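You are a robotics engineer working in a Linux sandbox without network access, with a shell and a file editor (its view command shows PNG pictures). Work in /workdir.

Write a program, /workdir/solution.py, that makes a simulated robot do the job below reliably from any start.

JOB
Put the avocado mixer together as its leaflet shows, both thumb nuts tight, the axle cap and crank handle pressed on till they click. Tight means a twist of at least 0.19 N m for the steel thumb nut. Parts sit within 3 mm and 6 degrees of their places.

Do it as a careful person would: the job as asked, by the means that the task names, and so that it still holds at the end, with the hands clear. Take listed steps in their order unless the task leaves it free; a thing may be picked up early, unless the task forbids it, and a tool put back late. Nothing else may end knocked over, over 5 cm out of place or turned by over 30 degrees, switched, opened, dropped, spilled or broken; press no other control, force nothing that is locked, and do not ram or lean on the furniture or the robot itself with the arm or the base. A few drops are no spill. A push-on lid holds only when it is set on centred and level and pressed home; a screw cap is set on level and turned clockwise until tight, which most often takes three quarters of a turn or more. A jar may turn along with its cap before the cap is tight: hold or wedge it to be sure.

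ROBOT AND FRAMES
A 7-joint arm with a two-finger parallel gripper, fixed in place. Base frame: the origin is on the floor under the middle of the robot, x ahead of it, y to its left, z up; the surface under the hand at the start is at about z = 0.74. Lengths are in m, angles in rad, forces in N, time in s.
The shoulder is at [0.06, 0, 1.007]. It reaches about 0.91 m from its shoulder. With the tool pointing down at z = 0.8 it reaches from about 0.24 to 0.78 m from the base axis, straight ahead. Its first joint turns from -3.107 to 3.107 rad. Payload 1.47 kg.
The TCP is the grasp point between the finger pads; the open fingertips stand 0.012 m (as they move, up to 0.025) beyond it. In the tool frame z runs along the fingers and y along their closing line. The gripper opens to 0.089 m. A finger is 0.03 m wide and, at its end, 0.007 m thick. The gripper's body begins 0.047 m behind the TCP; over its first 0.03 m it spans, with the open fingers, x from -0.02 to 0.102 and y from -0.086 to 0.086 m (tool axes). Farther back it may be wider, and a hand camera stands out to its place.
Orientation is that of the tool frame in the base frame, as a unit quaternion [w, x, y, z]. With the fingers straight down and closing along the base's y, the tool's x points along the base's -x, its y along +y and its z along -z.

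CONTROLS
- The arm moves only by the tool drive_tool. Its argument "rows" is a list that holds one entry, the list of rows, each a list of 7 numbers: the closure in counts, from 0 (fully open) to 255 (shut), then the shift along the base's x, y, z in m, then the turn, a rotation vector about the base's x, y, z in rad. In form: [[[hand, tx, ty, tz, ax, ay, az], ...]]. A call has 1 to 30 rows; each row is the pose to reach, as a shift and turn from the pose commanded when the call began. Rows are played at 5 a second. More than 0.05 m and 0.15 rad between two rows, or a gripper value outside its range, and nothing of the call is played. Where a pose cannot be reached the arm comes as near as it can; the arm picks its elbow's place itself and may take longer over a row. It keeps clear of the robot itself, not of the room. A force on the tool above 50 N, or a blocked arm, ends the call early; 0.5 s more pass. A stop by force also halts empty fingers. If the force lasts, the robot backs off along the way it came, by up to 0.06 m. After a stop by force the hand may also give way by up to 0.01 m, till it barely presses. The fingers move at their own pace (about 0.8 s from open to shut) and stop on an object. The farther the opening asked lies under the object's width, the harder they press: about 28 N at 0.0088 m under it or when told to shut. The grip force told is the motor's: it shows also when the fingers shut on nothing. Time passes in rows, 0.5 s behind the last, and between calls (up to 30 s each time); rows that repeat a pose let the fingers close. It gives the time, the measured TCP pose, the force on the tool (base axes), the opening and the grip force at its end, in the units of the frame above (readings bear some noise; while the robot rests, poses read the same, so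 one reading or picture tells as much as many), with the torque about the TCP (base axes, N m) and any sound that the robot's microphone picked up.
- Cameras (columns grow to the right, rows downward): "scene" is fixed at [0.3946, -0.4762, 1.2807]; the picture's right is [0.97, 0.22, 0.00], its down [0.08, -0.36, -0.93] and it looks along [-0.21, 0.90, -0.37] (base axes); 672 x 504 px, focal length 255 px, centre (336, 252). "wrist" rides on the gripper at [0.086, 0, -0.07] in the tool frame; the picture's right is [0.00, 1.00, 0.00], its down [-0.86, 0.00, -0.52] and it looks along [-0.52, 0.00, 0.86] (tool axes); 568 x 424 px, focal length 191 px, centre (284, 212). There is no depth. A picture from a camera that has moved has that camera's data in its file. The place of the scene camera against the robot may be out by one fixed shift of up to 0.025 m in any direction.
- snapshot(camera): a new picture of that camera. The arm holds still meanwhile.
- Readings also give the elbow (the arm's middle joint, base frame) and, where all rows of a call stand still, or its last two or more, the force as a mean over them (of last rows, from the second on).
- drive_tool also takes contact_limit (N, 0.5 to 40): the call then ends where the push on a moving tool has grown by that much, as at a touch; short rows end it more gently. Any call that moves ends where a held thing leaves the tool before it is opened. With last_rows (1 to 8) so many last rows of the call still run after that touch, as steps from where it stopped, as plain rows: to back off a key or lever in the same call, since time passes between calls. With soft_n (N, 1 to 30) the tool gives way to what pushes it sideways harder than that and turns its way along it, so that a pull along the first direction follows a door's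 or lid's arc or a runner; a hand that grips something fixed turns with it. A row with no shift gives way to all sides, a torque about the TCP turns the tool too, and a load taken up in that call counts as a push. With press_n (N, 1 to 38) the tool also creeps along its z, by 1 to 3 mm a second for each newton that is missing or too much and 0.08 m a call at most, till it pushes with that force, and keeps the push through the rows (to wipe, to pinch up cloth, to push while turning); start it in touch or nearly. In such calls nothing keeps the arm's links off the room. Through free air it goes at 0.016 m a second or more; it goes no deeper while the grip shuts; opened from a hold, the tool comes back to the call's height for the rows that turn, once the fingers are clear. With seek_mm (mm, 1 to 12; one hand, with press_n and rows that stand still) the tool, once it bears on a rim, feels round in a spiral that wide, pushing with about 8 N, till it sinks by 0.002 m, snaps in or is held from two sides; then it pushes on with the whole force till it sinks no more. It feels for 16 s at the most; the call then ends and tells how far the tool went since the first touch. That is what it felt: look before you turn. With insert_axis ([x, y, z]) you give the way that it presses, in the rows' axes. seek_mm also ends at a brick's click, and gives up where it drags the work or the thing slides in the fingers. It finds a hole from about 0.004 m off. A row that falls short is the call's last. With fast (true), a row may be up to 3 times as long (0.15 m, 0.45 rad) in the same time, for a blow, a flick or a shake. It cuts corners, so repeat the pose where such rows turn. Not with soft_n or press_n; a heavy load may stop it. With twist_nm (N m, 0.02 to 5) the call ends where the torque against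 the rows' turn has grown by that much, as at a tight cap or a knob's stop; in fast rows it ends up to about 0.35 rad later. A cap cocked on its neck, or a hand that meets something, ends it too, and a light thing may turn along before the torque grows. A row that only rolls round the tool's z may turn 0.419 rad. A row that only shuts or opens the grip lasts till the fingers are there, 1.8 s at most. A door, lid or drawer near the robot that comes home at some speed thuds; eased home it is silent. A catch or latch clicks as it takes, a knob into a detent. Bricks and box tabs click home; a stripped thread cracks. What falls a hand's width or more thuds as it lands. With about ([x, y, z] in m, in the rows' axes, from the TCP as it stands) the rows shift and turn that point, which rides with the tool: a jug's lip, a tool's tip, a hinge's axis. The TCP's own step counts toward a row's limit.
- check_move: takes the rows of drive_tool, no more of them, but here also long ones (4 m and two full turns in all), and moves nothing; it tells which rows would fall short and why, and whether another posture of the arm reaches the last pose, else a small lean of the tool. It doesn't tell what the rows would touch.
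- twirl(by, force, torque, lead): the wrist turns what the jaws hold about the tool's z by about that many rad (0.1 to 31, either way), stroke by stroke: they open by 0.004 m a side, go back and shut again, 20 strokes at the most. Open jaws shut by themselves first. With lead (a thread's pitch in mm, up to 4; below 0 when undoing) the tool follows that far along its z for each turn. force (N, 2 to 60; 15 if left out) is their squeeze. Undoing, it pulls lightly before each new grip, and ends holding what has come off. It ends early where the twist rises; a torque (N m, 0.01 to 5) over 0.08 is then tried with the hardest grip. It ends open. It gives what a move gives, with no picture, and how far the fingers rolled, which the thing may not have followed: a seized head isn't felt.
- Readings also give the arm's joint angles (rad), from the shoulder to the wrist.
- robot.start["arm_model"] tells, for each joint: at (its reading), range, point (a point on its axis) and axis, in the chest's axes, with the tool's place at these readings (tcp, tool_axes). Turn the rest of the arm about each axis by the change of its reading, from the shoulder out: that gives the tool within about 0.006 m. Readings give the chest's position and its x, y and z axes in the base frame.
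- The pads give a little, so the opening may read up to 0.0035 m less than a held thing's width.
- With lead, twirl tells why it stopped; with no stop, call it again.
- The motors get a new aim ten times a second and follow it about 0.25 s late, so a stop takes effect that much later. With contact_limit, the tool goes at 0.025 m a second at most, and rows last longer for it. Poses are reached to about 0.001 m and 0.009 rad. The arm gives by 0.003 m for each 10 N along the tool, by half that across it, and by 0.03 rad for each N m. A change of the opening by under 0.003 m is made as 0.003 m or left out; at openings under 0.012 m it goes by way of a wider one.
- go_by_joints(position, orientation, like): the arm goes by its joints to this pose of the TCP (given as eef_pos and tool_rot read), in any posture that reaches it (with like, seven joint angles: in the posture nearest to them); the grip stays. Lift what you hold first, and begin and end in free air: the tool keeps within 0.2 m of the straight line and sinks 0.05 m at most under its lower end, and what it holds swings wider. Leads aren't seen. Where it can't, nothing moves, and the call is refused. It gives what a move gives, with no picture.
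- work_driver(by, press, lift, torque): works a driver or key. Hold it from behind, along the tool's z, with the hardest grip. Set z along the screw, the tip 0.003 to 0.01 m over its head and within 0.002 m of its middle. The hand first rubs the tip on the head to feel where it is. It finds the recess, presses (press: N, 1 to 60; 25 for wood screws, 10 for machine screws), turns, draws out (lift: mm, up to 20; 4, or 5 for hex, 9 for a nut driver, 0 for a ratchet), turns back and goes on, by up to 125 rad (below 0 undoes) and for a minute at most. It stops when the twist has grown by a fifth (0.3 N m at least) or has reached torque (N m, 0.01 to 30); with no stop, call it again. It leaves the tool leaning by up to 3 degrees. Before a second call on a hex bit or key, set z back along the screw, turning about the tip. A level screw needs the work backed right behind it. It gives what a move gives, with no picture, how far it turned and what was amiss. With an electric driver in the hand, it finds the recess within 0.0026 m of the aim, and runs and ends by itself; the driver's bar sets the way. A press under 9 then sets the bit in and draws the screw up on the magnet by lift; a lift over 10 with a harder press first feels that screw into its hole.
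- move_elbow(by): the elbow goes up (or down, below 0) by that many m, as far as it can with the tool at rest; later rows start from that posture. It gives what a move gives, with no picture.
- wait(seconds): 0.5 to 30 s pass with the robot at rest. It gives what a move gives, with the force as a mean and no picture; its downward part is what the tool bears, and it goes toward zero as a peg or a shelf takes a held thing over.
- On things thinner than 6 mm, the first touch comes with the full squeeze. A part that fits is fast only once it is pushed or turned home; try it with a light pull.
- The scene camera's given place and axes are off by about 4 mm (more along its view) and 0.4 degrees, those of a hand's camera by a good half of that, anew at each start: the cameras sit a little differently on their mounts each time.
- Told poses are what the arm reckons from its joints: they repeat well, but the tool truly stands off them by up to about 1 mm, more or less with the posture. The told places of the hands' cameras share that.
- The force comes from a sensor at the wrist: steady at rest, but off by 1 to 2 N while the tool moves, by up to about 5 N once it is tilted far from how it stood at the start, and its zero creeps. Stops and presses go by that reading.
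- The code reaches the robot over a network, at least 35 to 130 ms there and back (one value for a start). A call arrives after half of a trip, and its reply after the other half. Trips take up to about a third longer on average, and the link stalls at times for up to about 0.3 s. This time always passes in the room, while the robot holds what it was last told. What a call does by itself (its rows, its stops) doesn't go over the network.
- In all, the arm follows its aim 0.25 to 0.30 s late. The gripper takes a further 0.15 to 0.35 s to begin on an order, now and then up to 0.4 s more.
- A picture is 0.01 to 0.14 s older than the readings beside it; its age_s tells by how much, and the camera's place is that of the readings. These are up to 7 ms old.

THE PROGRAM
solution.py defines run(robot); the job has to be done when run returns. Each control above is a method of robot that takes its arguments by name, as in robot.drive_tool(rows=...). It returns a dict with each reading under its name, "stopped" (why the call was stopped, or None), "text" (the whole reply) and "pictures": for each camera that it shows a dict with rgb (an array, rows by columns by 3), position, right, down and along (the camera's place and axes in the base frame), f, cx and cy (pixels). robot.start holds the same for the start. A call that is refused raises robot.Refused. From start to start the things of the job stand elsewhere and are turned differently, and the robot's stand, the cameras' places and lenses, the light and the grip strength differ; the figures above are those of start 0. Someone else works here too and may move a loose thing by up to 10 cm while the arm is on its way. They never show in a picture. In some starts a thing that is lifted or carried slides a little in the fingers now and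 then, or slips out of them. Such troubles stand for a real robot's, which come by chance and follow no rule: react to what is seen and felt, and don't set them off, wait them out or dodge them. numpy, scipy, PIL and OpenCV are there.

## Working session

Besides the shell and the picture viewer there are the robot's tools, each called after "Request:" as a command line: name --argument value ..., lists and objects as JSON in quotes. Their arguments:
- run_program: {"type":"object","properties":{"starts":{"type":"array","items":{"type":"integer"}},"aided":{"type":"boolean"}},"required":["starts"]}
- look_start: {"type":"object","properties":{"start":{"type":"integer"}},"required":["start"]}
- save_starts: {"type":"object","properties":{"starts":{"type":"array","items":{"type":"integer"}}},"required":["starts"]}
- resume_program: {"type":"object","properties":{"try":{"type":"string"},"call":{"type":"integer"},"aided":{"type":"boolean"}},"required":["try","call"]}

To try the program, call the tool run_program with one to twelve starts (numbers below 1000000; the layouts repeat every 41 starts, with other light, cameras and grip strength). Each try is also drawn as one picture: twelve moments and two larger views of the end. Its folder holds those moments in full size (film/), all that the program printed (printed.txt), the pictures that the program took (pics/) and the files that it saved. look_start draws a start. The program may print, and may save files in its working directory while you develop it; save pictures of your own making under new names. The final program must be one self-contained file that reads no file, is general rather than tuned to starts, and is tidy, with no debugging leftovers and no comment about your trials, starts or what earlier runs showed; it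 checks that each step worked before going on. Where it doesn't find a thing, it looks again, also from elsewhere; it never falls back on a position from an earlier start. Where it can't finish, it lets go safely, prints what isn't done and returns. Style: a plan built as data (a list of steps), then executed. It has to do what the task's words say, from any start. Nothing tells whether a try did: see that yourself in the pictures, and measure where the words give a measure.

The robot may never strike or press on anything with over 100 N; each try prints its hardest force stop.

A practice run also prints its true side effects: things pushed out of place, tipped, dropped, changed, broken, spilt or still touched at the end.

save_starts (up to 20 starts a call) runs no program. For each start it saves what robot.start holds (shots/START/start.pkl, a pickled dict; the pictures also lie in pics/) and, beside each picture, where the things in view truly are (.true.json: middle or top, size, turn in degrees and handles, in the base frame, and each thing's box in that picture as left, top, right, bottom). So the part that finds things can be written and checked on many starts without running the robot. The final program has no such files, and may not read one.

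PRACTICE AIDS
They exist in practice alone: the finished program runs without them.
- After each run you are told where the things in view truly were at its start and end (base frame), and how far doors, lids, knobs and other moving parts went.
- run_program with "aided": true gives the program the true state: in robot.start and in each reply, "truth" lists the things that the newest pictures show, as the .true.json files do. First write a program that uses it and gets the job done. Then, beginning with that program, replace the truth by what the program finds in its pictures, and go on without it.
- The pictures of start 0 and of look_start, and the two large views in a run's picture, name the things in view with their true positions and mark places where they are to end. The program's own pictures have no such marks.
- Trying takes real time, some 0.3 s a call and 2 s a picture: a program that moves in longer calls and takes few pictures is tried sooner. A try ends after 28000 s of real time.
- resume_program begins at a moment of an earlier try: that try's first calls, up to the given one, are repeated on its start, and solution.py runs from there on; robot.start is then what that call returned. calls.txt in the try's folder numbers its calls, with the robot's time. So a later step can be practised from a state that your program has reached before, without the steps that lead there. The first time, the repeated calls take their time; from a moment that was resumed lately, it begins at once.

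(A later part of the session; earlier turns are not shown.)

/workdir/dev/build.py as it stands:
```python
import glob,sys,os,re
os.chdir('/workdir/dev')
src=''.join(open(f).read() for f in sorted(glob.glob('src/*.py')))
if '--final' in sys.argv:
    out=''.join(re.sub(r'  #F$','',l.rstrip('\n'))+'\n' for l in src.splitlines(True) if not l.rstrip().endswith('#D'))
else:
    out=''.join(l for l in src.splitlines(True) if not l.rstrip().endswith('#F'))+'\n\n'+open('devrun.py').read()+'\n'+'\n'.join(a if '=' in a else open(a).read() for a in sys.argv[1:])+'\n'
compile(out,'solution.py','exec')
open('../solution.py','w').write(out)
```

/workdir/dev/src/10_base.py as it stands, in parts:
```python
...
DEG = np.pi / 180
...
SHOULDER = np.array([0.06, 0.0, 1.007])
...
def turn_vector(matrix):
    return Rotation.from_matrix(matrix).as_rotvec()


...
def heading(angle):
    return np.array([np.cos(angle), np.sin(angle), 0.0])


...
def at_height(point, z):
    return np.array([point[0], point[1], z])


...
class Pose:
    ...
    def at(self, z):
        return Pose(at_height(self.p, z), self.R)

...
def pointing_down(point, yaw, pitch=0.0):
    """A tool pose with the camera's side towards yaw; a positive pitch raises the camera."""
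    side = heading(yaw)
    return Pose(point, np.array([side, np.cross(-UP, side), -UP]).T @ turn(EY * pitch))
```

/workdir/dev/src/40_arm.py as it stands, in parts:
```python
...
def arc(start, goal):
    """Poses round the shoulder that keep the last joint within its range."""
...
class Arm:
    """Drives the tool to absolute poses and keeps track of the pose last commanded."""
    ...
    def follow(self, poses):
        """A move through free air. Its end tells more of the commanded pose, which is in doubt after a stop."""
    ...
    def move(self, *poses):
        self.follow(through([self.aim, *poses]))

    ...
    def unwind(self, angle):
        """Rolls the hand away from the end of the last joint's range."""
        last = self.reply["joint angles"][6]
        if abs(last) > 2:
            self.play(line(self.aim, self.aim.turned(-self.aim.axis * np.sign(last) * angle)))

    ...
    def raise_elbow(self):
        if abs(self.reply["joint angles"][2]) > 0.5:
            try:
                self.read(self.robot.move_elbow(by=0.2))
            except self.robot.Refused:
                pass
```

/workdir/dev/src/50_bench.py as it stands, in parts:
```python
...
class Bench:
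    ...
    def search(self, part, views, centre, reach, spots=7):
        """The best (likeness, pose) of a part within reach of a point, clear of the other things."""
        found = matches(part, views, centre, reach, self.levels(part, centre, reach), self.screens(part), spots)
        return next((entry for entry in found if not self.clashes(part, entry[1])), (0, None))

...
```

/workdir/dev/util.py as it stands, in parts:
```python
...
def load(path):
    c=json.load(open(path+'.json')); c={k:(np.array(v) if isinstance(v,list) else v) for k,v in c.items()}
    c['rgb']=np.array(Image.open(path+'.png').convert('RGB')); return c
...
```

Request:
run_program --starts '[0,14,15,16,17,18,19,4,11,13]' --aided true

```text
start 0: the program ran to its end; ended at 1123 s after 670 calls; force stops 0; side effects: none; picture: runs/025_start0/film.png
truly, at the start (base frame, m): mixer stand middle [0.415, 0.445, 0.831], turned -59.0 degrees; mixer bowl middle [0.3, 0.689, 0.778], turned 84.0 degrees; splash guard middle [0.546, 0.288, 0.751], turned -46.0 degrees; mashing paddle middle [0.108, 0.57, 0.82], turned -39.0 degrees; gear deck middle [0.331, 0.338, 0.761], turned -46.0 degrees; top plate middle [0.277, 0.287, 0.758], turned -46.0 degrees; short axle middle [0.444, 0.193, 0.772], turned -69.0 degrees; crank axle middle [0.462, 0.149, 0.791], turned -69.0 degrees; brass bushing middle [0.477, 0.007, 0.749], turned -86.0 degrees; double gear middle [0.164, 0.292, 0.758], turned -137.0 degrees; drive gear middle [0.352, 0.108, 0.758], turned 41.0 degrees; spacer sleeve middle [0.452, 0.055, 0.759], turned -12.0 degrees; spacer sleeve middle [0.568, 0.172, 0.759], turned 130.0 degrees; crank arm middle [-0.043, 0.499, 0.755], turned -127.0 degrees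; steel thumb nut middle [0.667, 0.169, 0.747], turned -121.0 degrees; steel thumb nut middle [0.549, 0.071, 0.747], turned -136.0 degrees
truly, at the end (base frame, m): mixer stand middle [0.415, 0.445, 0.831], turned -59.0 degrees; mixer bowl middle [0.415, 0.444, 0.788], turned 146.0 degrees; splash guard middle [0.415, 0.445, 0.831], turned -29.0 degrees; mashing paddle middle [0.415, 0.444, 0.824], turned -70.0 degrees; gear deck middle [0.415, 0.444, 0.858], turned -59.0 degrees; top plate middle [0.415, 0.445, 0.905], turned -59.0 degrees; double gear middle [0.432, 0.417, 0.882], turned -120.0 degrees; drive gear middle [0.447, 0.389, 0.882], turned 57.0 degrees; spacer sleeve middle [0.466, 0.359, 0.883], turned -139.0 degrees; crank arm middle [0.435, 0.414, 0.928], turned 116.0 degrees; steel thumb nut middle [0.466, 0.359, 0.914], turned -44.0 degrees; crank handle middle [0.422, 0.438, 0.952], turned 113.0 degrees; plate rest middle [0.303, 0.312, 0.747], turned -46.0 degrees; axle holder middle [0.453, 0.171, 0.748], turned -69.0 degrees
[double gear c228]   TROUBLE it has been moved
t=1123 calls=670 cpu=70 mem=272M
The mixer is put together.

start 14: the program ran to its end; ended at 1392 s after 794 calls; force stops 0; side effects: none; picture: runs/025_start14/film.png
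truly, at the start (base frame, m): mixer stand middle [0.434, 0.446, 0.831], turned -47.0 degrees; mixer bowl middle [0.357, 0.665, 0.778], turned -58.0 degrees; splash guard middle [0.591, 0.315, 0.751], turned -40.0 degrees; mashing paddle middle [0.149, 0.583, 0.82], turned -45.0 degrees; gear deck middle [0.356, 0.355, 0.761], turned -53.0 degrees; top plate middle [0.297, 0.311, 0.758], turned -53.0 degrees; short axle middle [0.479, 0.224, 0.772], turned -18.0 degrees; crank axle middle [0.524, 0.209, 0.791], turned -18.0 degrees; brass bushing middle [0.619, 0.122, 0.749], turned -44.0 degrees; small gear middle [0.088, 0.478, 0.75], turned 130.0 degrees; double gear middle [-0.014, 0.55, 0.758], turned -71.0 degrees; drive gear middle [0.136, 0.405, 0.758], turned -63.0 degrees; spacer sleeve middle [0.719, 0.204, 0.759], turned -87.0 degrees; spacer sleeve middle [0.433, 0.129, 0.759], turned -30.0 degrees; crank arm middle [0.228, 0.704, 0.755], turned -60.0 degrees; steel thumb nut middle [0.529, 0.512, 0.747], turned -17.0 degrees
truly, at the end (base frame, m): mixer stand middle [0.433, 0.446, 0.831], turned -47.0 degrees; mixer bowl middle [0.433, 0.446, 0.788], turned -179.0 degrees; splash guard middle [0.433, 0.446, 0.831], turned -27.0 degrees; mashing paddle middle [0.433, 0.446, 0.824], turned -47.0 degrees; gear deck middle [0.433, 0.446, 0.858], turned -47.0 degrees; top plate middle [0.434, 0.446, 0.905], turned -47.0 degrees; double gear middle [0.455, 0.423, 0.882], turned -177.0 degrees; drive gear middle [0.477, 0.399, 0.882], turned 11.0 degrees; crank arm middle [0.459, 0.42, 0.928], turned 131.0 degrees; steel thumb nut middle [0.365, 0.519, 0.914], turned -23.0 degrees; steel thumb nut middle [0.502, 0.373, 0.914], turned 42.0 degrees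; axle cap middle [0.476, 0.4, 0.943], turned 1.0 degrees; crank handle middle [0.441, 0.44, 0.952], turned -15.0 degrees; plate rest middle [0.325, 0.333, 0.747], turned -53.0 degrees; axle holder middle [0.501, 0.216, 0.748], turned -19.0 degrees
[drive gear c276]   TROUBLE it slipped out of the fingers
[top plate c400]   TROUBLE it slipped out of the fingers
[top plate c425]   TROUBLE it does not sit in its place
t=1392 calls=794 cpu=93 mem=274M
The mixer is put together.

start 15: the program ran to its end; ended at 1268 s after 777 calls; force stops 0; side effects: none; picture: runs/025_start15/film.png
truly, at the start (base frame, m): mixer stand middle [0.556, 0.307, 0.831], turned -54.0 degrees; mixer bowl middle [0.481, 0.524, 0.778], turned 140.0 degrees; splash guard middle [0.676, 0.121, 0.751], turned 122.0 degrees; mashing paddle middle [0.255, 0.407, 0.82], turned -45.0 degrees; gear deck middle [0.468, 0.206, 0.761], turned -38.0 degrees; top plate middle [0.422, 0.148, 0.758], turned -38.0 degrees; short axle middle [0.569, 0.043, 0.772], turned -47.0 degrees; crank axle middle [0.602, 0.008, 0.791], turned -47.0 degrees; brass bushing middle [0.883, 0.081, 0.749], turned -158.0 degrees; small gear middle [0.227, 0.521, 0.75], turned -176.0 degrees; double gear middle [0.098, 0.359, 0.758], turned 112.0 degrees; drive gear middle [0.384, 0.065, 0.758], turned 12.0 degrees; spacer sleeve middle [0.612, -0.055, 0.759], turned -147.0 degrees; spacer sleeve middle [0.687, -0.144, 0.759], turned -66.0 degrees; crank arm middle [0.147, 0.297, 0.755], turned -107.0 degrees; steel thumb nut middle [0.683, -0.041, 0.747], turned -9.0 degrees
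truly, at the end (base frame, m): mixer stand middle [0.556, 0.307, 0.831], turned -54.0 degrees; mixer bowl middle [0.556, 0.307, 0.788], turned 58.0 degrees; splash guard middle [0.556, 0.307, 0.831], turned 149.0 degrees; mashing paddle middle [0.556, 0.307, 0.824], turned -53.0 degrees; gear deck middle [0.556, 0.307, 0.858], turned -54.0 degrees; top plate middle [0.556, 0.306, 0.905], turned -54.0 degrees; double gear middle [0.574, 0.282, 0.882], turned 3.0 degrees; drive gear middle [0.594, 0.256, 0.882], turned 7.0 degrees; spacer sleeve middle [0.496, 0.388, 0.883], turned -42.0 degrees; crank arm middle [0.577, 0.277, 0.928], turned 128.0 degrees; steel thumb nut middle [0.615, 0.226, 0.914], turned -77.0 degrees; steel thumb nut middle [0.496, 0.387, 0.914], turned -116.0 degrees; axle cap middle [0.593, 0.256, 0.943], turned -60.0 degrees; crank handle middle [0.56, 0.298, 0.952], turned 37.0 degrees; plate rest middle [0.444, 0.176, 0.747], turned -38.0 degrees; axle holder middle [0.585, 0.025, 0.748], turned -47.0 degrees
[gear deck c105]   TROUBLE it slipped out of the fingers
[first nut c461]   TROUBLE it slipped out of the fingers
t=1268 calls=777 cpu=66 mem=279M
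The mixer is put together.

start 16: the program ran to its end; ended at 27 s after 24 calls; force stops 0; side effects: none; picture: runs/025_start16/film.png
truly, at the start (base frame, m): mixer stand middle [0.064, 0.594, 0.831], turned 78.0 degrees; mixer bowl middle [-0.113, 0.739, 0.778], turned -108.0 degrees; splash guard middle [0.241, 0.527, 0.751], turned 8.0 degrees; mashing paddle middle [-0.207, 0.418, 0.82], turned 0.0 degrees; gear deck middle [0.08, 0.412, 0.761], turned -3.0 degrees; top plate middle [0.075, 0.338, 0.758], turned -3.0 degrees; short axle middle [0.248, 0.376, 0.772], turned -2.0 degrees; crank axle middle [0.296, 0.374, 0.791], turned -2.0 degrees; brass bushing middle [0.427, 0.325, 0.749], turned -78.0 degrees; double gear middle [-0.197, 0.28, 0.758], turned 63.0 degrees; drive gear middle [-0.183, 0.608, 0.758], turned 161.0 degrees; spacer sleeve middle [0.422, 0.547, 0.759], turned -38.0 degrees; spacer sleeve middle [0.424, 0.269, 0.759], turned -152.0 degrees; crank arm middle [-0.074, 0.524, 0.755], turned -72.0 degrees; steel thumb nut middle [0.234, 0.322, 0.747], turned 148.0 degrees; steel thumb nut middle [0.404, 0.385, 0.747], turned 145.0 degrees
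truly, at the end (base frame, m): mixer stand middle [0.064, 0.594, 0.831], turned 78.0 degrees; mixer bowl middle [-0.113, 0.739, 0.778], turned -108.0 degrees; splash guard middle [0.241, 0.527, 0.751], turned 8.0 degrees; mashing paddle middle [-0.207, 0.418, 0.82], turned 0.0 degrees; gear deck middle [0.08, 0.412, 0.761], turned -3.0 degrees; top plate middle [0.075, 0.338, 0.758], turned -3.0 degrees; short axle middle [0.248, 0.376, 0.772], turned -2.0 degrees; crank axle middle [0.296, 0.374, 0.791], turned -2.0 degrees; brass bushing middle [0.427, 0.325, 0.749], turned -78.0 degrees; small gear middle [-0.046, 0.408, 0.749], turned -99.0 degrees; double gear middle [-0.197, 0.28, 0.758], turned 63.0 degrees; drive gear middle [-0.183, 0.608, 0.758], turned 161.0 degrees; spacer sleeve middle [0.422, 0.547, 0.759], turned -38.0 degrees; spacer sleeve middle [0.424, 0.269, 0.759], turned -152.0 degrees; crank arm middle [-0.074, 0.524, 0.755], turned -72.0 degrees; steel thumb nut middle [0.234, 0.322, 0.747], turned 148.0 degrees
[None c5]   TROUBLE it found no way there; nothing moved
[None c9]   TROUBLE it found no way there; nothing moved
[None c13]   TROUBLE it found no way there; nothing moved
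[None c17]   TROUBLE it found no way there; nothing moved
[None c21]   TROUBLE it found no way there; nothing moved
t=27 calls=24 cpu=1 mem=131M
Stopped at the bowl: it found no way there; nothing moved. Not fitted: bowl, paddle, splash guard, gear deck, bushing, short axle, crank axle, small gear, double gear, drive gear, first sleeve, second sleeve, top plate, first nut, second nut, crank arm, handle, cap.

start 17: the program ran to its end; ended at 1199 s after 739 calls; force stops 0; side effects: none; picture: runs/025_start17/film.png
truly, at the start (base frame, m): mixer stand middle [0.579, 0.346, 0.831], turned -58.0 degrees; mixer bowl middle [0.452, 0.561, 0.778], turned 123.0 degrees; splash guard middle [0.709, 0.178, 0.751], turned -46.0 degrees; mashing paddle middle [0.291, 0.442, 0.82], turned -45.0 degrees; gear deck middle [0.512, 0.222, 0.761], turned -47.0 degrees; top plate middle [0.458, 0.172, 0.758], turned -47.0 degrees; short axle middle [0.634, 0.087, 0.772], turned -45.0 degrees; crank axle middle [0.668, 0.054, 0.791], turned -45.0 degrees; brass bushing middle [0.824, 0.009, 0.749], turned -68.0 degrees; small gear middle [0.236, 0.328, 0.75], turned -93.0 degrees; double gear middle [0.356, 0.177, 0.758], turned -141.0 degrees; drive gear middle [0.272, 0.244, 0.758], turned 37.0 degrees; spacer sleeve middle [0.743, 0.058, 0.759], turned -92.0 degrees; spacer sleeve middle [0.836, 0.134, 0.759], turned 5.0 degrees; crank arm middle [0.162, 0.385, 0.755], turned -8.0 degrees; steel thumb nut middle [0.652, -0.032, 0.747], turned -145.0 degrees
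truly, at the end (base frame, m): mixer stand middle [0.579, 0.346, 0.831], turned -58.0 degrees; mixer bowl middle [0.579, 0.346, 0.788], turned 33.0 degrees; splash guard middle [0.579, 0.346, 0.831], turned -29.0 degrees; mashing paddle middle [0.579, 0.345, 0.824], turned -57.0 degrees; gear deck middle [0.579, 0.345, 0.858], turned -59.0 degrees; top plate middle [0.578, 0.345, 0.905], turned -58.0 degrees; small gear middle [0.579, 0.345, 0.882], turned -116.0 degrees; double gear middle [0.596, 0.318, 0.882], turned -94.0 degrees; drive gear middle [0.612, 0.29, 0.882], turned -59.0 degrees; spacer sleeve middle [0.631, 0.26, 0.883], turned -135.0 degrees; spacer sleeve middle [0.526, 0.43, 0.883], turned 52.0 degrees; crank arm middle [0.596, 0.314, 0.928], turned 122.0 degrees; steel thumb nut middle [0.631, 0.26, 0.914], turned 20.0 degrees; axle cap middle [0.61, 0.291, 0.943], turned -82.0 degrees; crank handle middle [0.582, 0.337, 0.951], turned -57.0 degrees; plate rest middle [0.484, 0.196, 0.747], turned -47.0 degrees
t=1199 calls=739 cpu=66 mem=289M
The mixer is put together.

start 18: the program ran to its end; ended at 228 s after 132 calls; force stops 0; side effects: none; picture: runs/025_start18/film.png
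truly, at the start (base frame, m): mixer stand middle [0.469, 0.417, 0.831], turned -45.0 degrees; mixer bowl middle [0.363, 0.64, 0.778], turned -17.0 degrees; splash guard middle [0.665, 0.267, 0.751], turned -59.0 degrees; mashing paddle middle [0.17, 0.531, 0.82], turned -55.0 degrees; gear deck middle [0.381, 0.342, 0.761], turned -44.0 degrees; top plate middle [0.33, 0.289, 0.758], turned -44.0 degrees; short axle middle [0.562, 0.196, 0.772], turned -38.0 degrees; crank axle middle [0.6, 0.166, 0.791], turned -38.0 degrees; brass bushing middle [0.653, 0.1, 0.749], turned 36.0 degrees; small gear middle [0.215, 0.329, 0.75], turned 8.0 degrees; double gear middle [0.481, 0.546, 0.758], turned -143.0 degrees; drive gear middle [0.587, 0.458, 0.758], turned 146.0 degrees; spacer sleeve middle [0.297, 0.244, 0.759], turned 33.0 degrees; spacer sleeve middle [0.678, 0.057, 0.759], turned -27.0 degrees; crank arm middle [0.257, 0.709, 0.755], turned 44.0 degrees; steel thumb nut middle [0.745, 0.179, 0.747], turned -41.0 degrees
truly, at the end (base frame, m): mixer stand middle [0.469, 0.417, 0.831], turned -45.0 degrees; mixer bowl middle [0.468, 0.417, 0.788], turned 88.0 degrees; splash guard middle [0.665, 0.267, 0.751], turned -59.0 degrees; mashing paddle middle [0.17, 0.531, 0.82], turned -55.0 degrees; gear deck middle [0.381, 0.342, 0.761], turned -44.0 degrees; top plate middle [0.33, 0.289, 0.758], turned -44.0 degrees; short axle middle [0.562, 0.196, 0.772], turned -38.0 degrees; crank axle middle [0.6, 0.166, 0.791], turned -38.0 degrees; brass bushing middle [0.653, 0.1, 0.749], turned 36.0 degrees; small gear middle [0.215, 0.329, 0.75], turned 8.0 degrees; double gear middle [0.307, 0.523, 0.758], turned -113.0 degrees; drive gear middle [0.585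, 0.032, 0.758], turned 106.0 degrees; spacer sleeve middle [0.297, 0.244, 0.759], turned 33.0 degrees; spacer sleeve middle [0.678, 0.057, 0.759], turned -27.0 degrees; crank arm middle [0.257, 0.709, 0.755], turned 44.0 degrees; steel thumb nut middle [0.745, 0.179, 0.747], turned -41.0 degrees
[bowl c89]   TROUBLE it does not sit in its place
[bowl c99]   TROUBLE it does not sit in its place
[bowl c109]   TROUBLE it does not sit in its place
[bowl c119]   TROUBLE it does not sit in its place
[bowl c129]   TROUBLE it does not sit in its place
t=228 calls=132 cpu=35 mem=277M
Stopped at the bowl: it does not sit in its place. Not fitted: bowl, paddle, splash guard, gear deck, bushing, short axle, crank axle, small gear, double gear, drive gear, first sleeve, second sleeve, top plate, first nut, second nut, crank arm, handle, cap.

start 19: the program ran to its end; ended at 1246 s after 728 calls; force stops 0; side effects: none; picture: runs/025_start19/film.png
truly, at the start (base frame, m): mixer stand middle [0.469, 0.369, 0.831], turned -53.0 degrees; mixer bowl middle [0.264, 0.583, 0.778], turned -51.0 degrees; splash guard middle [0.648, 0.203, 0.751], turned 86.0 degrees; mashing paddle middle [0.149, 0.513, 0.82], turned -45.0 degrees; gear deck middle [0.351, 0.295, 0.761], turned -49.0 degrees; top plate middle [0.295, 0.247, 0.758], turned -49.0 degrees; short axle middle [0.486, 0.182, 0.772], turned -75.0 degrees; crank axle middle [0.498, 0.136, 0.791], turned -75.0 degrees; brass bushing middle [0.237, 0.199, 0.749], turned 0.0 degrees; small gear middle [0.156, 0.301, 0.75], turned 82.0 degrees; double gear middle [0.475, 0.547, 0.758], turned -14.0 degrees; drive gear middle [0.124, 0.351, 0.758], turned -173.0 degrees; spacer sleeve middle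 [0.201, 0.239, 0.759], turned -153.0 degrees; spacer sleeve middle [0.574, 0.026, 0.759], turned 149.0 degrees; crank arm middle [0.083, 0.487, 0.765], turned -175.0 degrees; steel thumb nut middle [0.523, -0.041, 0.747], turned 124.0 degrees
truly, at the end (base frame, m): mixer stand middle [0.469, 0.369, 0.831], turned -53.0 degrees; mixer bowl middle [0.469, 0.368, 0.788], turned -13.0 degrees; splash guard middle [0.469, 0.368, 0.831], turned 108.0 degrees; mashing paddle middle [0.469, 0.368, 0.824], turned -54.0 degrees; gear deck middle [0.469, 0.369, 0.858], turned -53.0 degrees; top plate middle [0.468, 0.369, 0.905], turned -53.0 degrees; brass bushing middle [0.469, 0.368, 0.863], turned -69.0 degrees; small gear middle [0.469, 0.368, 0.882], turned 6.0 degrees; double gear middle [0.489, 0.343, 0.882], turned -12.0 degrees; drive gear middle [0.507, 0.318, 0.882], turned 128.0 degrees; spacer sleeve middle [0.409, 0.449, 0.883], turned -159.0 degrees; crank arm middle [0.49, 0.339, 0.928], turned 127.0 degrees; steel thumb nut middle [0.529, 0.289, 0.914], turned 56.0 degrees; steel thumb nut middle [0.409, 0.449, 0.914], turned 0.0 degrees; axle cap middle [0.505, 0.319, 0.943], turned 153.0 degrees; crank handle middle [0.473, 0.361, 0.951], turned -41.0 degrees
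[None c45]   TROUBLE it slipped out of the fingers
t=1246 calls=728 cpu=72 mem=278M
The mixer is put together.

start 4: the program ran to its end; ended at 330 s after 171 calls; force stops 0; side effects: none; picture: runs/025_start4/film.png
truly, at the start (base frame, m): mixer stand middle [0.596, 0.408, 0.831], turned -129.0 degrees; mixer bowl middle [0.519, 0.596, 0.778], turned -86.0 degrees; splash guard middle [0.797, 0.124, 0.751], turned 159.0 degrees; mashing paddle middle [0.266, 0.458, 0.82], turned -50.0 degrees; gear deck middle [0.462, 0.061, 0.746], turned 139.0 degrees; top plate middle [0.429, 0.221, 0.758], turned -43.0 degrees; crank axle middle [0.671, 0.18, 0.791], turned -55.0 degrees; brass bushing middle [0.37, 0.18, 0.749], turned 166.0 degrees; small gear middle [0.187, 0.416, 0.76], turned 31.0 degrees; double gear middle [0.367, 0.383, 0.768], turned -131.0 degrees; drive gear middle [0.3, 0.322, 0.768], turned 27.0 degrees; spacer sleeve middle [0.734, -0.014, 0.759], turned 124.0 degrees; spacer sleeve middle [0.606, 0.094, 0.759], turned 63.0 degrees; crank arm middle [0.14, 0.38, 0.755], turned 126.0 degrees; steel thumb nut middle [0.733, 0.258, 0.747], turned -167.0 degrees; steel thumb nut middle [0.594, 0.044, 0.747], turned -117.0 degrees
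truly, at the end (base frame, m): mixer stand middle [0.541, 0.391, 0.831], turned -65.0 degrees; mixer bowl middle [0.541, 0.39, 0.788], turned 120.0 degrees; splash guard middle [0.797, 0.124, 0.751], turned 159.0 degrees; mashing paddle middle [0.266, 0.458, 0.82], turned -50.0 degrees; gear deck middle [0.462, 0.061, 0.746], turned 139.0 degrees; top plate middle [0.429, 0.221, 0.758], turned -43.0 degrees; crank axle middle [0.671, 0.18, 0.791], turned -55.0 degrees; brass bushing middle [0.37, 0.18, 0.749], turned 166.0 degrees; small gear middle [0.187, 0.416, 0.76], turned 31.0 degrees; double gear middle [0.367, 0.383, 0.768], turned -131.0 degrees; drive gear middle [0.3, 0.322, 0.768], turned 27.0 degrees; spacer sleeve middle [0.734, -0.014, 0.759], turned 124.0 degrees; spacer sleeve middle [0.606, 0.094, 0.759], turned 63.0 degrees; crank arm middle [0.14, 0.38, 0.755], turned 126.0 degrees; steel thumb nut middle [0.594, 0.159, 0.747], turned -167.0 degrees; steel thumb nut middle [0.594, 0.044, 0.747], turned -117.0 degrees
[paddle c140]   TROUBLE it has been moved
[paddle c147]   TROUBLE it has been moved
[paddle c154]   TROUBLE it has been moved
[paddle c161]   TROUBLE it has been moved
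[paddle c168]   TROUBLE it has been moved
t=330 calls=171 cpu=49 mem=269M
Stopped at the paddle: it has been moved. Not fitted: paddle, splash guard, gear deck, bushing, short axle, crank axle, small gear, double gear, drive gear, first sleeve, second sleeve, top plate, first nut, second nut, crank arm, handle, cap.

start 11: the program ran to its end; ended at 1475 s after 870 calls; force stops 0; side effects: none; picture: runs/025_start11/film.png
truly, at the start (base frame, m): mixer stand middle [0.582, 0.463, 0.831], turned -162.0 degrees; mixer bowl middle [0.384, 0.615, 0.778], turned 128.0 degrees; splash guard middle [0.739, 0.204, 0.751], turned 51.0 degrees; mashing paddle middle [0.255, 0.477, 0.82], turned -45.0 degrees; gear deck middle [0.445, 0.272, 0.761], turned -44.0 degrees; top plate middle [0.394, 0.219, 0.758], turned -44.0 degrees; short axle middle [0.593, 0.118, 0.772], turned -37.0 degrees; crank axle middle [0.632, 0.09, 0.791], turned -37.0 degrees; brass bushing middle [0.707, -0.036, 0.749], turned 7.0 degrees; small gear middle [0.279, 0.534, 0.749], turned 130.0 degrees; double gear middle [0.165, 0.378, 0.758], turned 175.0 degrees; drive gear middle [0.226, 0.315, 0.758], turned -24.0 degrees; spacer sleeve middle [0.475, 0.026, 0.759], turned -4.0 degrees; spacer sleeve middle [0.42, 0.082, 0.759], turned 170.0 degrees; crank arm middle [0.364, 0.456, 0.759], turned 9.0 degrees; steel thumb nut middle [0.872, 0.147, 0.747], turned -146.0 degrees
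truly, at the end (base frame, m): mixer stand middle [0.532, 0.353, 0.831], turned 152.0 degrees; mixer bowl middle [0.532, 0.353, 0.788], turned 54.0 degrees; splash guard middle [0.532, 0.353, 0.831], turned 66.0 degrees; mashing paddle middle [0.532, 0.353, 0.824], turned -30.0 degrees; gear deck middle [0.532, 0.353, 0.858], turned -28.0 degrees; top plate middle [0.452, 0.284, 0.758], turned -42.0 degrees; small gear middle [0.532, 0.353, 0.883], turned 30.0 degrees; double gear middle [0.56, 0.338, 0.882], turned 121.0 degrees; drive gear middle [0.588, 0.324, 0.883], turned -91.0 degrees; spacer sleeve middle [0.444, 0.399, 0.883], turned 39.0 degrees; spacer sleeve middle [0.62, 0.306, 0.883], turned 142.0 degrees; crank arm middle [0.564, 0.34, 0.92], turned 146.0 degrees; steel thumb nut middle [0.621, 0.306, 0.914], turned 108.0 degrees; steel thumb nut middle [0.443, 0.399, 0.914], turned -125.0 degrees; axle cap middle [0.585, 0.326, 0.943], turned 36.0 degrees; crank handle middle [0.54, 0.355, 0.942], turned 136.0 degrees
[top plate c393]   TROUBLE it slipped out of the fingers
[top plate c405]   TROUBLE it slipped out of the fingers
[second nut c499]   TROUBLE it slipped out of the fingers
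t=1475 calls=870 cpu=93 mem=274M
The mixer is put together.

start 13: the program ran to its end; ended at 1532 s after 832 calls; force stops 0; side effects: none; picture: runs/025_start13/film.png
truly, at the start (base frame, m): mixer stand middle [0.62, 0.442, 0.831], turned -134.0 degrees; mixer bowl middle [0.382, 0.6, 0.778], turned -129.0 degrees; splash guard middle [0.82, 0.141, 0.751], turned 27.0 degrees; mashing paddle middle [0.269, 0.523, 0.82], turned -46.0 degrees; gear deck middle [0.501, 0.284, 0.761], turned -39.0 degrees; top plate middle [0.454, 0.226, 0.758], turned -39.0 degrees; short axle middle [0.617, 0.147, 0.772], turned -39.0 degrees; crank axle middle [0.654, 0.117, 0.791], turned -39.0 degrees; brass bushing middle [0.708, -0.074, 0.749], turned 127.0 degrees; small gear middle [0.367, 0.378, 0.75], turned 45.0 degrees; double gear middle [0.478, 0.508, 0.758], turned -45.0 degrees; drive gear middle [0.288, 0.294, 0.758], turned 147.0 degrees; spacer sleeve middle [0.663, 0.283, 0.759], turned 71.0 degrees; spacer sleeve middle [0.443, 0.15, 0.759], turned 45.0 degrees; crank arm middle [0.172, 0.426, 0.755], turned -36.0 degrees; steel thumb nut middle [0.76, 0.039, 0.747], turned 45.0 degrees
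truly, at the end (base frame, m): mixer stand middle [0.566, 0.385, 0.831], turned -53.0 degrees; mixer bowl middle [0.566, 0.385, 0.788], turned 118.0 degrees; splash guard middle [0.566, 0.385, 0.831], turned 49.0 degrees; gear deck middle [0.566, 0.385, 0.858], turned -53.0 degrees; top plate middle [0.567, 0.384, 0.905], turned -54.0 degrees; double gear middle [0.585, 0.359, 0.882], turned 7.0 degrees; drive gear middle [0.604, 0.334, 0.882], turned 126.0 degrees; crank arm middle [0.588, 0.355, 0.928], turned 127.0 degrees; steel thumb nut middle [0.507, 0.465, 0.914], turned 83.0 degrees; steel thumb nut middle [0.626, 0.304, 0.914], turned 4.0 degrees; axle cap middle [0.603, 0.334, 0.943], turned -65.0 degrees; crank handle middle [0.571, 0.377, 0.952], turned -68.0 degrees; plate rest middle [0.477, 0.254, 0.747], turned -39.0 degrees; axle holder middle [0.635, 0.133, 0.748], turned -39.0 degrees; peg board middle [0.272, 0.479, 0.754], turned -46.0 degrees
[double gear c309]   TROUBLE the fingers did not close on it as they should
[double gear c319]   TROUBLE the fingers did not close on it as they should
[double gear c329]   TROUBLE the fingers did not close on it as they should
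t=1532 calls=832 cpu=152 mem=428M
The mixer is put together.
```

```bash
cd /workdir/runs; echo "--- 16"; head -8 025_start16/log.txt | cut -c1-200; head -6 025_start16/calls.txt; echo "--- 18"; sed -n '/== 0/,$p' 025_start18/log.txt | head -22 | cut -c1-150; echo "--- 4"; sed -n '/== 1/,$p' 025_start4/log.txt | head -12 | cut -c1-150; echo "--- 11"; sed -n '/== 12/,/== 13/p' 025_start11/log.txt | cut -c1-150
```

```text
--- 16
     >> 3 out of reach, approached as far as the arm can row 16 (row 16: the arm would meet the robot's body; short by 0.041 m and 0.105 rad)
   NOTE posture [ 3.  -0.3 -0.6  2.1 -0.2  1.3 -1.4]
  TROUBLE it found no way there; nothing moved
     >> 8 out of reach, approached as far as the arm can row 1 (row 1: the arm would meet the robot's body; short by 0.042 m and 0.087 rad)
   NOTE posture [ 3.  -0.2 -0.6  1.6 -0.1  1.7 -1.4]
  TROUBLE it found no way there; nothing moved
     >> 10 out of reach, approached as far as the arm can row 3 (row 3: the arm would meet the robot's body; short by 0.004 m and 0.0 rad)
     >> 12 out of reach, approached as far as the arm can row 1 (row 1: the arm would meet the robot's body; short by 0.044 m and 0.087 rad)
1 0.9 s drive_tool
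2 3.2 s drive_tool
3 8.4 s drive_tool
4 9.8 s drive_tool
5 11.6 s drive_tool
6 12.4 s drive_tool
--- 18
== 0 bowl call 61 t=127 cpu=31
   search bowl 0.11 False
   not at bowl [0.361 0.64  0.778] 0
   search bowl 0.56 True
   located c73 p27 [0.344 0.695 0.778] r 0.75 fit 0.70 ERR [-1.4  0.2 -0. ] tilt 0/0
   plan bowl 7 0.2 pitch -0 4.5 [ -0.  -54.3  64.5] roll -66 62
   there? 0.72 of 0.72, fit 0.70 [0. 0. 0.]
   picked w 4.4 [-0.2 -0.  -0.6] [-0.3 -0.6 -0.1]
   hold 0.63 0.60 [ 0.7 -0.6  0.5] [0.  0.  0.1]
   in hand c80 p29 ERR [-1.2  0.   1.1] tilt 0/1
   stand stayed? 0.49 of 0.56
   gap -0.1 [0.3 0.2] [ 0.3 -0.1  1.2] 
   stand jump 0.5 fit 0.51
   seated? 0.71 0.71 [ 2.1 -2.8  3. ] [ 2.2 -2.8  3.1] tilt 3.0
   seat c89 p31 ERR [-1.1  0.5  0. ] tilt 0/0 stand ERR [-2.1  0.5  0. ] tilt 0/0 dyaw -0.1
  TROUBLE it does not sit in its place
   stand jump 0.3 fit 0.38
   seated? 0.72 0.69 [-0.3 -0.9 -0.4] [ 4.6 -2.5  4.5] tilt 0.8
   seat c94 p33 ERR [-1.2  0.6  0. ] tilt 0/0 stand ERR [-2.2  0.6  0. ] tilt 0/0 dyaw -0.1
   stand jump 0.3 fit 0.52
   seated? 0.71 0.71 [ 1.9 -2.3  3.2] [ 1.8 -2.5  3.2] tilt 2.4
   seat c99 p35 ERR [-1.1  0.5  0. ] tilt 0/0 stand ERR [-2.1  0.5  0. ] tilt 0/0 dyaw -0.1
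--- 4
== 1 paddle call 134 t=281 cpu=46
   located c138 p36 [0.466 0.212 0.807] r 0.46 fit 0.34 ERR [ 200.9 -246.3  -12.6] tilt 2/0 dyaw 6.9
   plan paddle 7 0.3 pitch 0 8.66 [  0.    0.  128.5] roll 19 -14
   there? 0.14 of 0.28, fit 0.34 [8. 0. 0.]
  TROUBLE it has been moved
   located c145 p39 [0.459 0.22  0.808] r 0.46 fit 0.34 ERR [ 193.  -237.6  -12.4] tilt 0/0 dyaw 6.8
   plan paddle 7 0.1 pitch 0 8.66 [  0.    0.  128.5] roll 18 -14
   there? 0.15 of 0.28, fit 0.34 [3.2 4.  0. ]
  TROUBLE it has been moved
   located c152 p42 [0.449 0.23  0.808] r 0.45 fit 0.33 ERR [ 183.3 -228.   -12.4] tilt 0/0 dyaw 6.7
   plan paddle 7 0.1 pitch 0 8.66 [  0.    0.  128.5] roll 16 -14
   there? 0.17 of 0.28, fit 0.33 [2.4 4.8 0. ]
--- 11
== 12 top plate call 383 t=696 cpu=70
   search top plate 0.62 False
   located c387 p110 [0.394 0.219 0.758] r 0.40 fit 0.83 ERR [-0.5 -0.1  0. ] tilt 0/0 dyaw -0.5
   plan top plate 7 4.3 pitch 0 34 [0.  0.  2.8] roll -78 -64
   there? 0.86 of 0.86, fit 0.83 [0.  0.8 0. ]
   picked w 34.0 [-0.3  0.   0.3] [ 0.2 -0.  -0.5]
     >> 392 stopped in row 5: the held thing left the tool; the commanded pose is now the measured one
  TROUBLE it slipped out of the fingers
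   search top plate 0.64 True
   located c398 p113 [0.393 0.219 0.758] r 0.40 fit 0.85 ERR [ 0.4 -0.4  0. ] tilt 0/0 dyaw 0.5
   plan top plate 7 4.5 pitch 0 34 [0.  0.  2.8] roll 102 116
   there? 0.86 of 0.86, fit 0.85 [0. 0. 0.]
   picked w 34.0 [-0.1  0.   0.4] [ 0.2 -0.2 -0.3]
     >> 404 stopped in row 10: the held thing left the tool; the commanded pose is now the measured one
  TROUBLE it slipped out of the fingers
   stand jump 0.5 fit 0.51
   seated? 0.28 0.27 [-0.1 -0.7 -1. ] [-0.4 -0.5  0.8] tilt 0.5
   seat c410 p116 ERR [ 80.   68.8 147. ] tilt 0/0 dyaw 14.5 stand ERR [-0.  -0.2  0. ] tilt 0/0 dyaw 0.5
   stand jump 0.2 fit 0.52
   seated? 0.27 0.28 [-0.6 -0.9  0.6] [-0.6 -0.8  1.9] tilt 1.1
   seat c415 p118 ERR [ 80.   68.8 147. ] tilt 0/0 dyaw 14.5 stand ERR [-0.  -0.2  0. ] tilt 0/0 dyaw 0.5
== 13 first nut call 415 t=749 cpu=73
```

```bash
cd /workdir/dev; python - <<'EOF'
import pickle,numpy as np
for s in range(20):
    d=pickle.load(open(f'../shots/{s}/start.pkl','rb')); print(s,np.round(d['eef_pos'],2),np.round(d['tool_rot'],2),np.round(d['joint angles'],2))
print([ (j['range']) for j in d['arm_model']['joints']] if 'joints' in d['arm_model'] else d['arm_model'].keys())
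EOF
```

```text
0 [0.45 0.09 1.04] [0. 0. 1. 0.] [ 1.64 -0.71 -1.05  2.04 -0.6   1.51 -2.39]
1 [0.4  0.3  1.04] [0. 0. 1. 0.] [ 0.72 -0.09  0.01  1.93  0.    1.3  -2.41]
2 [0.39 0.21 1.04] [0. 0. 1. 0.] [ 0.97 -0.32 -0.36  2.12 -0.11  1.32 -2.48]
3 [0.47 0.25 1.  ] [ 0.  0.  1. -0.] [ 0.39  0.02  0.15  1.91 -0.    1.21 -2.6 ]
4 [0.46 0.04 1.01] [0. 0. 1. 0.] [ 1.56 -0.8  -1.1   2.13 -0.7   1.47 -2.45]
5 [ 0.45 -0.1   1.02] [-0. -0.  1. -0.] [-1.76 -0.82  1.09  2.08  0.7   1.53  2.26]
6 [0.25 0.31 1.05] [ 0.  0.  1. -0.] [ 1.03 -0.38 -0.    2.19 -0.    1.34 -2.12]
7 [0.43 0.18 1.  ] [ 0.  0.  1. -0.] [ 1.24 -0.3  -0.71  2.18 -0.21  1.2  -2.51]
8 [0.49 0.03 1.03] [0. 0. 1. 0.] [ 1.56 -0.63 -1.18  1.99 -0.58  1.45 -2.6 ]
9 [0.46 0.03 1.01] [0. 0. 1. 0.] [ 1.55 -0.8  -1.09  2.12 -0.7   1.49 -2.46]
10 [0.17 0.4  1.03] [0. 0. 1. 0.] [ 1.28 -0.22  0.02  2.1   0.    1.26 -1.85]
11 [0.4  0.35 1.03] [0. 0. 1. 0.] [ 0.79  0.04  0.    1.8   0.    1.3  -2.35]
12 [0.27 0.28 0.99] [-0.  0.  1.  0.] [ 0.92 -0.44  0.    2.4   0.    1.18 -2.22]
13 [ 0.38 -0.11  1.07] [ 0.  0.  1. -0.] [-1.61 -0.9   0.8   2.15  0.6   1.68  2.18]
14 [ 0.44 -0.13  1.06] [0. 0. 1. 0.] [-1.8  -0.74  1.05  2.    0.62  1.57  2.25]
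15 [0.29 0.22 1.  ] [0. 0. 1. 0.] [ 0.81 -0.54 -0.04  2.45 -0.02  1.23 -2.36]
16 [0.35 0.26 1.  ] [0. 0. 1. 0.] [ 0.77 -0.29 -0.03  2.25 -0.01  1.18 -2.4 ]
17 [0.39 0.33 1.02] [-0.  0.  1.  0.] [ 0.74 -0.02  0.04  1.92  0.    1.25 -2.36]
18 [ 0.42 -0.    1.  ] [ 0. -0.  1. -0.] [ 1.36 -0.92 -0.99  2.25 -0.73  1.53 -2.49]
19 [0.4  0.14 1.06] [-0.  0.  1.  0.] [ 1.3  -0.51 -0.71  2.11 -0.32  1.44 -2.44]
dict_keys(['at', 'range', 'point', 'axis', 'slides', 'tcp', 'tool_axes'])
```

```bash
cd /workdir/runs; echo "--- 13"; sed -n '/== 8/,/== 9/p' 025_start13/log.txt | cut -c1-140 | grep -v "row 1$"; echo "--- 14"; sed -n '/== 12/,/== 13/p' 025_start14/log.txt | cut -c1-140 | tail -22 | grep -v "row 1$"; for p in paddle "short axle" "crank axle"; do for f in 02[45]_start*; do awk -v p="$p" '/^==/{on=index($0," "p" call")} on&&/located/{for(i=1;i<NF;i++) if($i=="fit") printf "%s ",$(i+1); exit}' $f/log.txt; done; echo $p; done
```

```text
--- 13
== 8 double gear call 300 t=562 cpu=60
   search double gear 0.55 False
   located c304 p80 [0.478 0.508 0.758] r 0.66 fit 0.68 ERR [0.3 0.1 0.2] tilt 180/0
   plan double gear 7 inf
   plan double gear 31 inf
   plan double gear 31 inf
   plan double gear 31 inf
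   plan double gear 31 5.5 pitch 145 44.6 [ 0.  0. 12.] roll 83 72
   there? 0.40 of 0.40, fit 0.68 [ 1.6 -1.6  0. ]
   picked w 18.6 [-0.1  0.  -0.2] [0.1 0.2 0.9]
  TROUBLE the fingers did not close on it as they should
   search double gear 0.49 False
   located c314 p83 [0.487 0.499 0.758] r 0.66 fit 0.67 ERR [0.8 0.5 0.2] tilt 180/0
   plan double gear 7 inf
   plan double gear 31 inf
   plan double gear 31 inf
   plan double gear 31 inf
   plan double gear 31 7.1 pitch -135 44.6 [ 0.  0. 12.] roll -81 -79
   there? 0.77 of 0.77, fit 0.67 [ 0.8 -0.8  0. ]
   picked w 40.3 [ 0.7  0.  -0.5] [-0.1 -0.2 -0.3]
  TROUBLE the fingers did not close on it as they should
   search double gear 0.50 True
   located c324 p86 [0.487 0.499 0.758] r 0.66 fit 0.66 ERR [0.5 0.  0.2] tilt 180/0
   plan double gear 7 inf
   plan double gear 31 inf
   plan double gear 31 inf
   plan double gear 31 inf
   plan double gear 31 9.5 pitch 145 44.6 [ 0.  0. 12.] roll 84 72
   there? 0.50 of 0.50, fit 0.66 [ 0.  -0.8  0. ]
   picked w 18.6 [ 0.4 -0.   0. ] [-0.9  0.6  2.2]
  TROUBLE the fingers did not close on it as they should
   search double gear 0.41 False
   located c334 p89 [0.486 0.5   0.761] r 0.66 fit 0.54 ERR [ 3.  -2.5  0.1] tilt 34/34
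   plan double gear 7 7.2 pitch 8 16 [ 0.  0. 32.] roll -95 -21
   there? 0.53 of 0.53, fit 0.54 [0.8 0.  0. ]
   picked w 15.6 [0.1 0.  0.2] [ 0.1 -0.  -0.4]
   hold 0.44 0.44 [0. 0. 0.] [0. 0. 0.]
   in hand c341 p91 ERR [-0.3 -0.2  0.6] tilt 0/1
   stand stayed? 0.56 of 0.51
   gap 1.3 [0.5 0.3] [-0.1 -0.4  0.9] 
   stand jump 0.4 fit 0.51
   seated? 0.39 0.39 [0.3 0.3 0.8] [0.3 0.3 1.6] tilt 0.4
   seat c350 p93 ERR [-0.2 -0.3  0.2] tilt 0/0 stand ERR [-0.3  0.2  0. ] tilt 0/0 dyaw -0.4
== 9 drive gear call 350 t=710 cpu=111
--- 14
   twist 0 [1.4 0. ] 2.2
   twist 0 [0.7 1.2] 2.2
   twist 0 [-0.7  1.2] -1.8
   twist 0 [-1.4  0. ] 2.1
   twist 0 [-0.7 -1.2] 2.0
   twist 0 [ 0.7 -1.2] 2.1
   twist 0 [2.8 0. ] 1.9
   twist 0 [2.3 1.6] 1.9
   twist 0 [0.9 2.7] 1.9
   twist 0 [-0.9  2.7] -1.9
   twist 0 [-2.3  1.6] -2.0
   twist 0 [-2.8  0. ] -1.8
   twist 0 [-2.3 -1.6] -2.1
   twist 0 [-0.9 -2.7] -2.0
   twist 0 [ 0.9 -2.7] -2.0
   twist 0 [ 2.3 -1.6] -2.1
   twist 0 [0. 0.] -2.0
   gap -0.5 [ 0.2 -0.3] [-0.4 -0.1  1.1] 
   stand jump 0.7 fit 0.60
   seated? 0.84 0.84 [ 0.5 -0.4 -0.9] [ 0.5 -0.3 -0.8] tilt 0.8
   seat c488 p132 ERR [-0.4  0.2  0. ] tilt 0/0 dyaw 0.4 stand ERR [0.6 0.2 0. ] tilt 0/0 dyaw 0.4
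== 13 first nut call 488 t=859 cpu=81
0.60 0.61 0.65 0.66 0.64 0.65 0.55 0.63 0.60 0.69 0.59 0.67 0.67 0.64 0.68 0.68 0.65 0.67 0.34 paddle
0.63 0.60 0.55 0.55 0.54 0.63 0.59 0.60 0.66 0.48 0.60 0.53 0.61 0.65 0.55 0.56 0.70 short axle
0.49 0.57 0.54 0.56 0.47 0.49 0.48 0.52 0.45 0.44 0.49 0.47 0.55 0.49 0.48 0.60 0.50 crank axle
```

```bash
cd /workdir/dev; cat > x_scan.py <<'EOF'
def run(robot):
    arm=Arm(robot)
    def rows(poses):
        s=arm.aim; return [[0,*map(float,p.p-s.p),*map(float,turn_vector(p.R@s.R.T))] for p in poses]
    arm.move(arm.aim.at(1.04)); arm.unwind(1.0)
    for sign in (1,-1):
      for r,z,roll in ((.42,1.04,90),(.42,1.04,-90),(.42,1.04,0),(.3,.9,0),(.35,.8,60),(.35,.8,-60),(.5,.85,0),(.6,1.04,0),(.42,1.15,0)):
        try:
            a0=sign*60*DEG
            arm.follow(arc(arm.aim,arm.aim.at(1.04))); arm.follow(arc(arm.aim,pointing_down(at_height(SHOULDER+r*heading(a0),max(z,1.0)),a0+roll*DEG))); arm.raise_elbow()
        except Exception as e: print('prep',e)
        az=np.arange(60,180,5)*sign*DEG
        P=[pointing_down(at_height(SHOULDER+r*heading(a),z),a+roll*DEG) for a in az]
        t=robot.check_move(rows=[rows(P)])['text']
        m=re.search(r'row (\d+)',t)
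        print(sign,r,z,roll,m and round(az[int(m.group(1))-1]/DEG),t[:130].replace('\n',' '))
EOF
python build.py x_scan.py
```

```text
(no output)
```

Request:
run_program --starts '[16]'

```text
start 16: the program ran to its end; ended at 74 s after 59 calls; force stops 0; side effects: none; picture: runs/026_start16/film.png
truly, at the start (base frame, m): mixer stand middle [0.064, 0.594, 0.831], turned 78.0 degrees; mixer bowl middle [-0.113, 0.739, 0.778], turned -108.0 degrees; splash guard middle [0.241, 0.527, 0.751], turned 8.0 degrees; mashing paddle middle [-0.207, 0.418, 0.82], turned 0.0 degrees; gear deck middle [0.08, 0.412, 0.761], turned -3.0 degrees; top plate middle [0.075, 0.338, 0.758], turned -3.0 degrees; short axle middle [0.248, 0.376, 0.772], turned -2.0 degrees; crank axle middle [0.296, 0.374, 0.791], turned -2.0 degrees; brass bushing middle [0.427, 0.325, 0.749], turned -78.0 degrees; double gear middle [-0.197, 0.28, 0.758], turned 63.0 degrees; drive gear middle [-0.183, 0.608, 0.758], turned 161.0 degrees; spacer sleeve middle [0.422, 0.547, 0.759], turned -38.0 degrees; spacer sleeve middle [0.424, 0.269, 0.759], turned -152.0 degrees; crank arm middle [-0.074, 0.524, 0.755], turned -72.0 degrees; steel thumb nut middle [0.234, 0.322, 0.747], turned 148.0 degrees; steel thumb nut middle [0.404, 0.385, 0.747], turned 145.0 degrees
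truly, at the end (base frame, m): mixer stand middle [0.064, 0.594, 0.831], turned 78.0 degrees; mixer bowl middle [-0.113, 0.739, 0.778], turned -108.0 degrees; splash guard middle [0.241, 0.527, 0.751], turned 8.0 degrees; mashing paddle middle [-0.207, 0.418, 0.82], turned 0.0 degrees; gear deck middle [0.08, 0.412, 0.761], turned -3.0 degrees; top plate middle [0.075, 0.338, 0.758], turned -3.0 degrees; crank axle middle [0.296, 0.374, 0.791], turned -2.0 degrees; brass bushing middle [0.427, 0.325, 0.749], turned -78.0 degrees; double gear middle [-0.197, 0.28, 0.758], turned 63.0 degrees; drive gear middle [-0.183, 0.608, 0.758], turned 161.0 degrees; spacer sleeve middle [0.422, 0.547, 0.759], turned -38.0 degrees; spacer sleeve middle [0.424, 0.269, 0.759], turned -152.0 degrees; crank arm middle [-0.074, 0.524, 0.755], turned -72.0 degrees; steel thumb nut middle [0.234, 0.322, 0.747], turned 148.0 degrees; steel thumb nut middle [0.404, 0.385, 0.747], turned 145.0 degrees; axle cap middle [0.499, 0.492, 0.747], turned -141.0 degrees
1 0.42 1.04 90 130 would fall short: row 15, 16, 17, 18, 19, 20, 21, 22, 23, 24 (row 15: the arm would meet the robot's body; short by 0.012 m and 0.
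1 0.42 1.04 -90 130 would fall short: row 15, 16, 17, 18, 19, 20, 21, 22, 23, 24 (row 15: the arm would meet the robot's body; short by 0.012 m and 0.
1 0.42 1.04 0 130 would fall short: row 15, 16, 17, 18, 19, 20, 21, 22, 23, 24 (row 15: the arm would meet the robot's body; short by 0.012 m and 0.
1 0.3 0.9 0 125 would fall short: row 14, 15, 16, 17, 18, 19, 20, 21, 22, 23, 24 (row 14: the arm would meet the robot's body; short by 0.017 m an
1 0.35 0.8 60 120 would fall short: row 13, 14, 15, 16, 17, 18, 19, 20, 21, 22, 23, 24 (row 13: the arm would meet the robot's body; short by 0.015 
1 0.35 0.8 -60 120 would fall short: row 13, 14, 15, 16, 17, 18, 19, 20, 21, 22, 23, 24 (row 13: the arm would meet the robot's body; short by 0.02 m
1 0.5 0.85 0 None every row is in reach
1 0.6 1.04 0 155 would fall short: row 20, 21, 22, 23, 24 (row 20: the arm would meet the robot's body; short by 0.024 m and 0.035 rad; another pos
1 0.42 1.15 0 130 would fall short: row 15, 16, 17, 18, 19, 20, 21, 22, 23, 24 (row 15: the arm would meet the robot's body; short by 0.012 m and 0.
-1 0.42 1.04 90 None every row is in reach
-1 0.42 1.04 -90 None every row is in reach
-1 0.42 1.04 0 None every row is in reach
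-1 0.3 0.9 0 None every row is in reach
-1 0.35 0.8 60 None every row is in reach
-1 0.35 0.8 -60 None every row is in reach
-1 0.5 0.85 0 None every row is in reach
-1 0.6 1.04 0 None every row is in reach
-1 0.42 1.15 0 None every row is in reach
```

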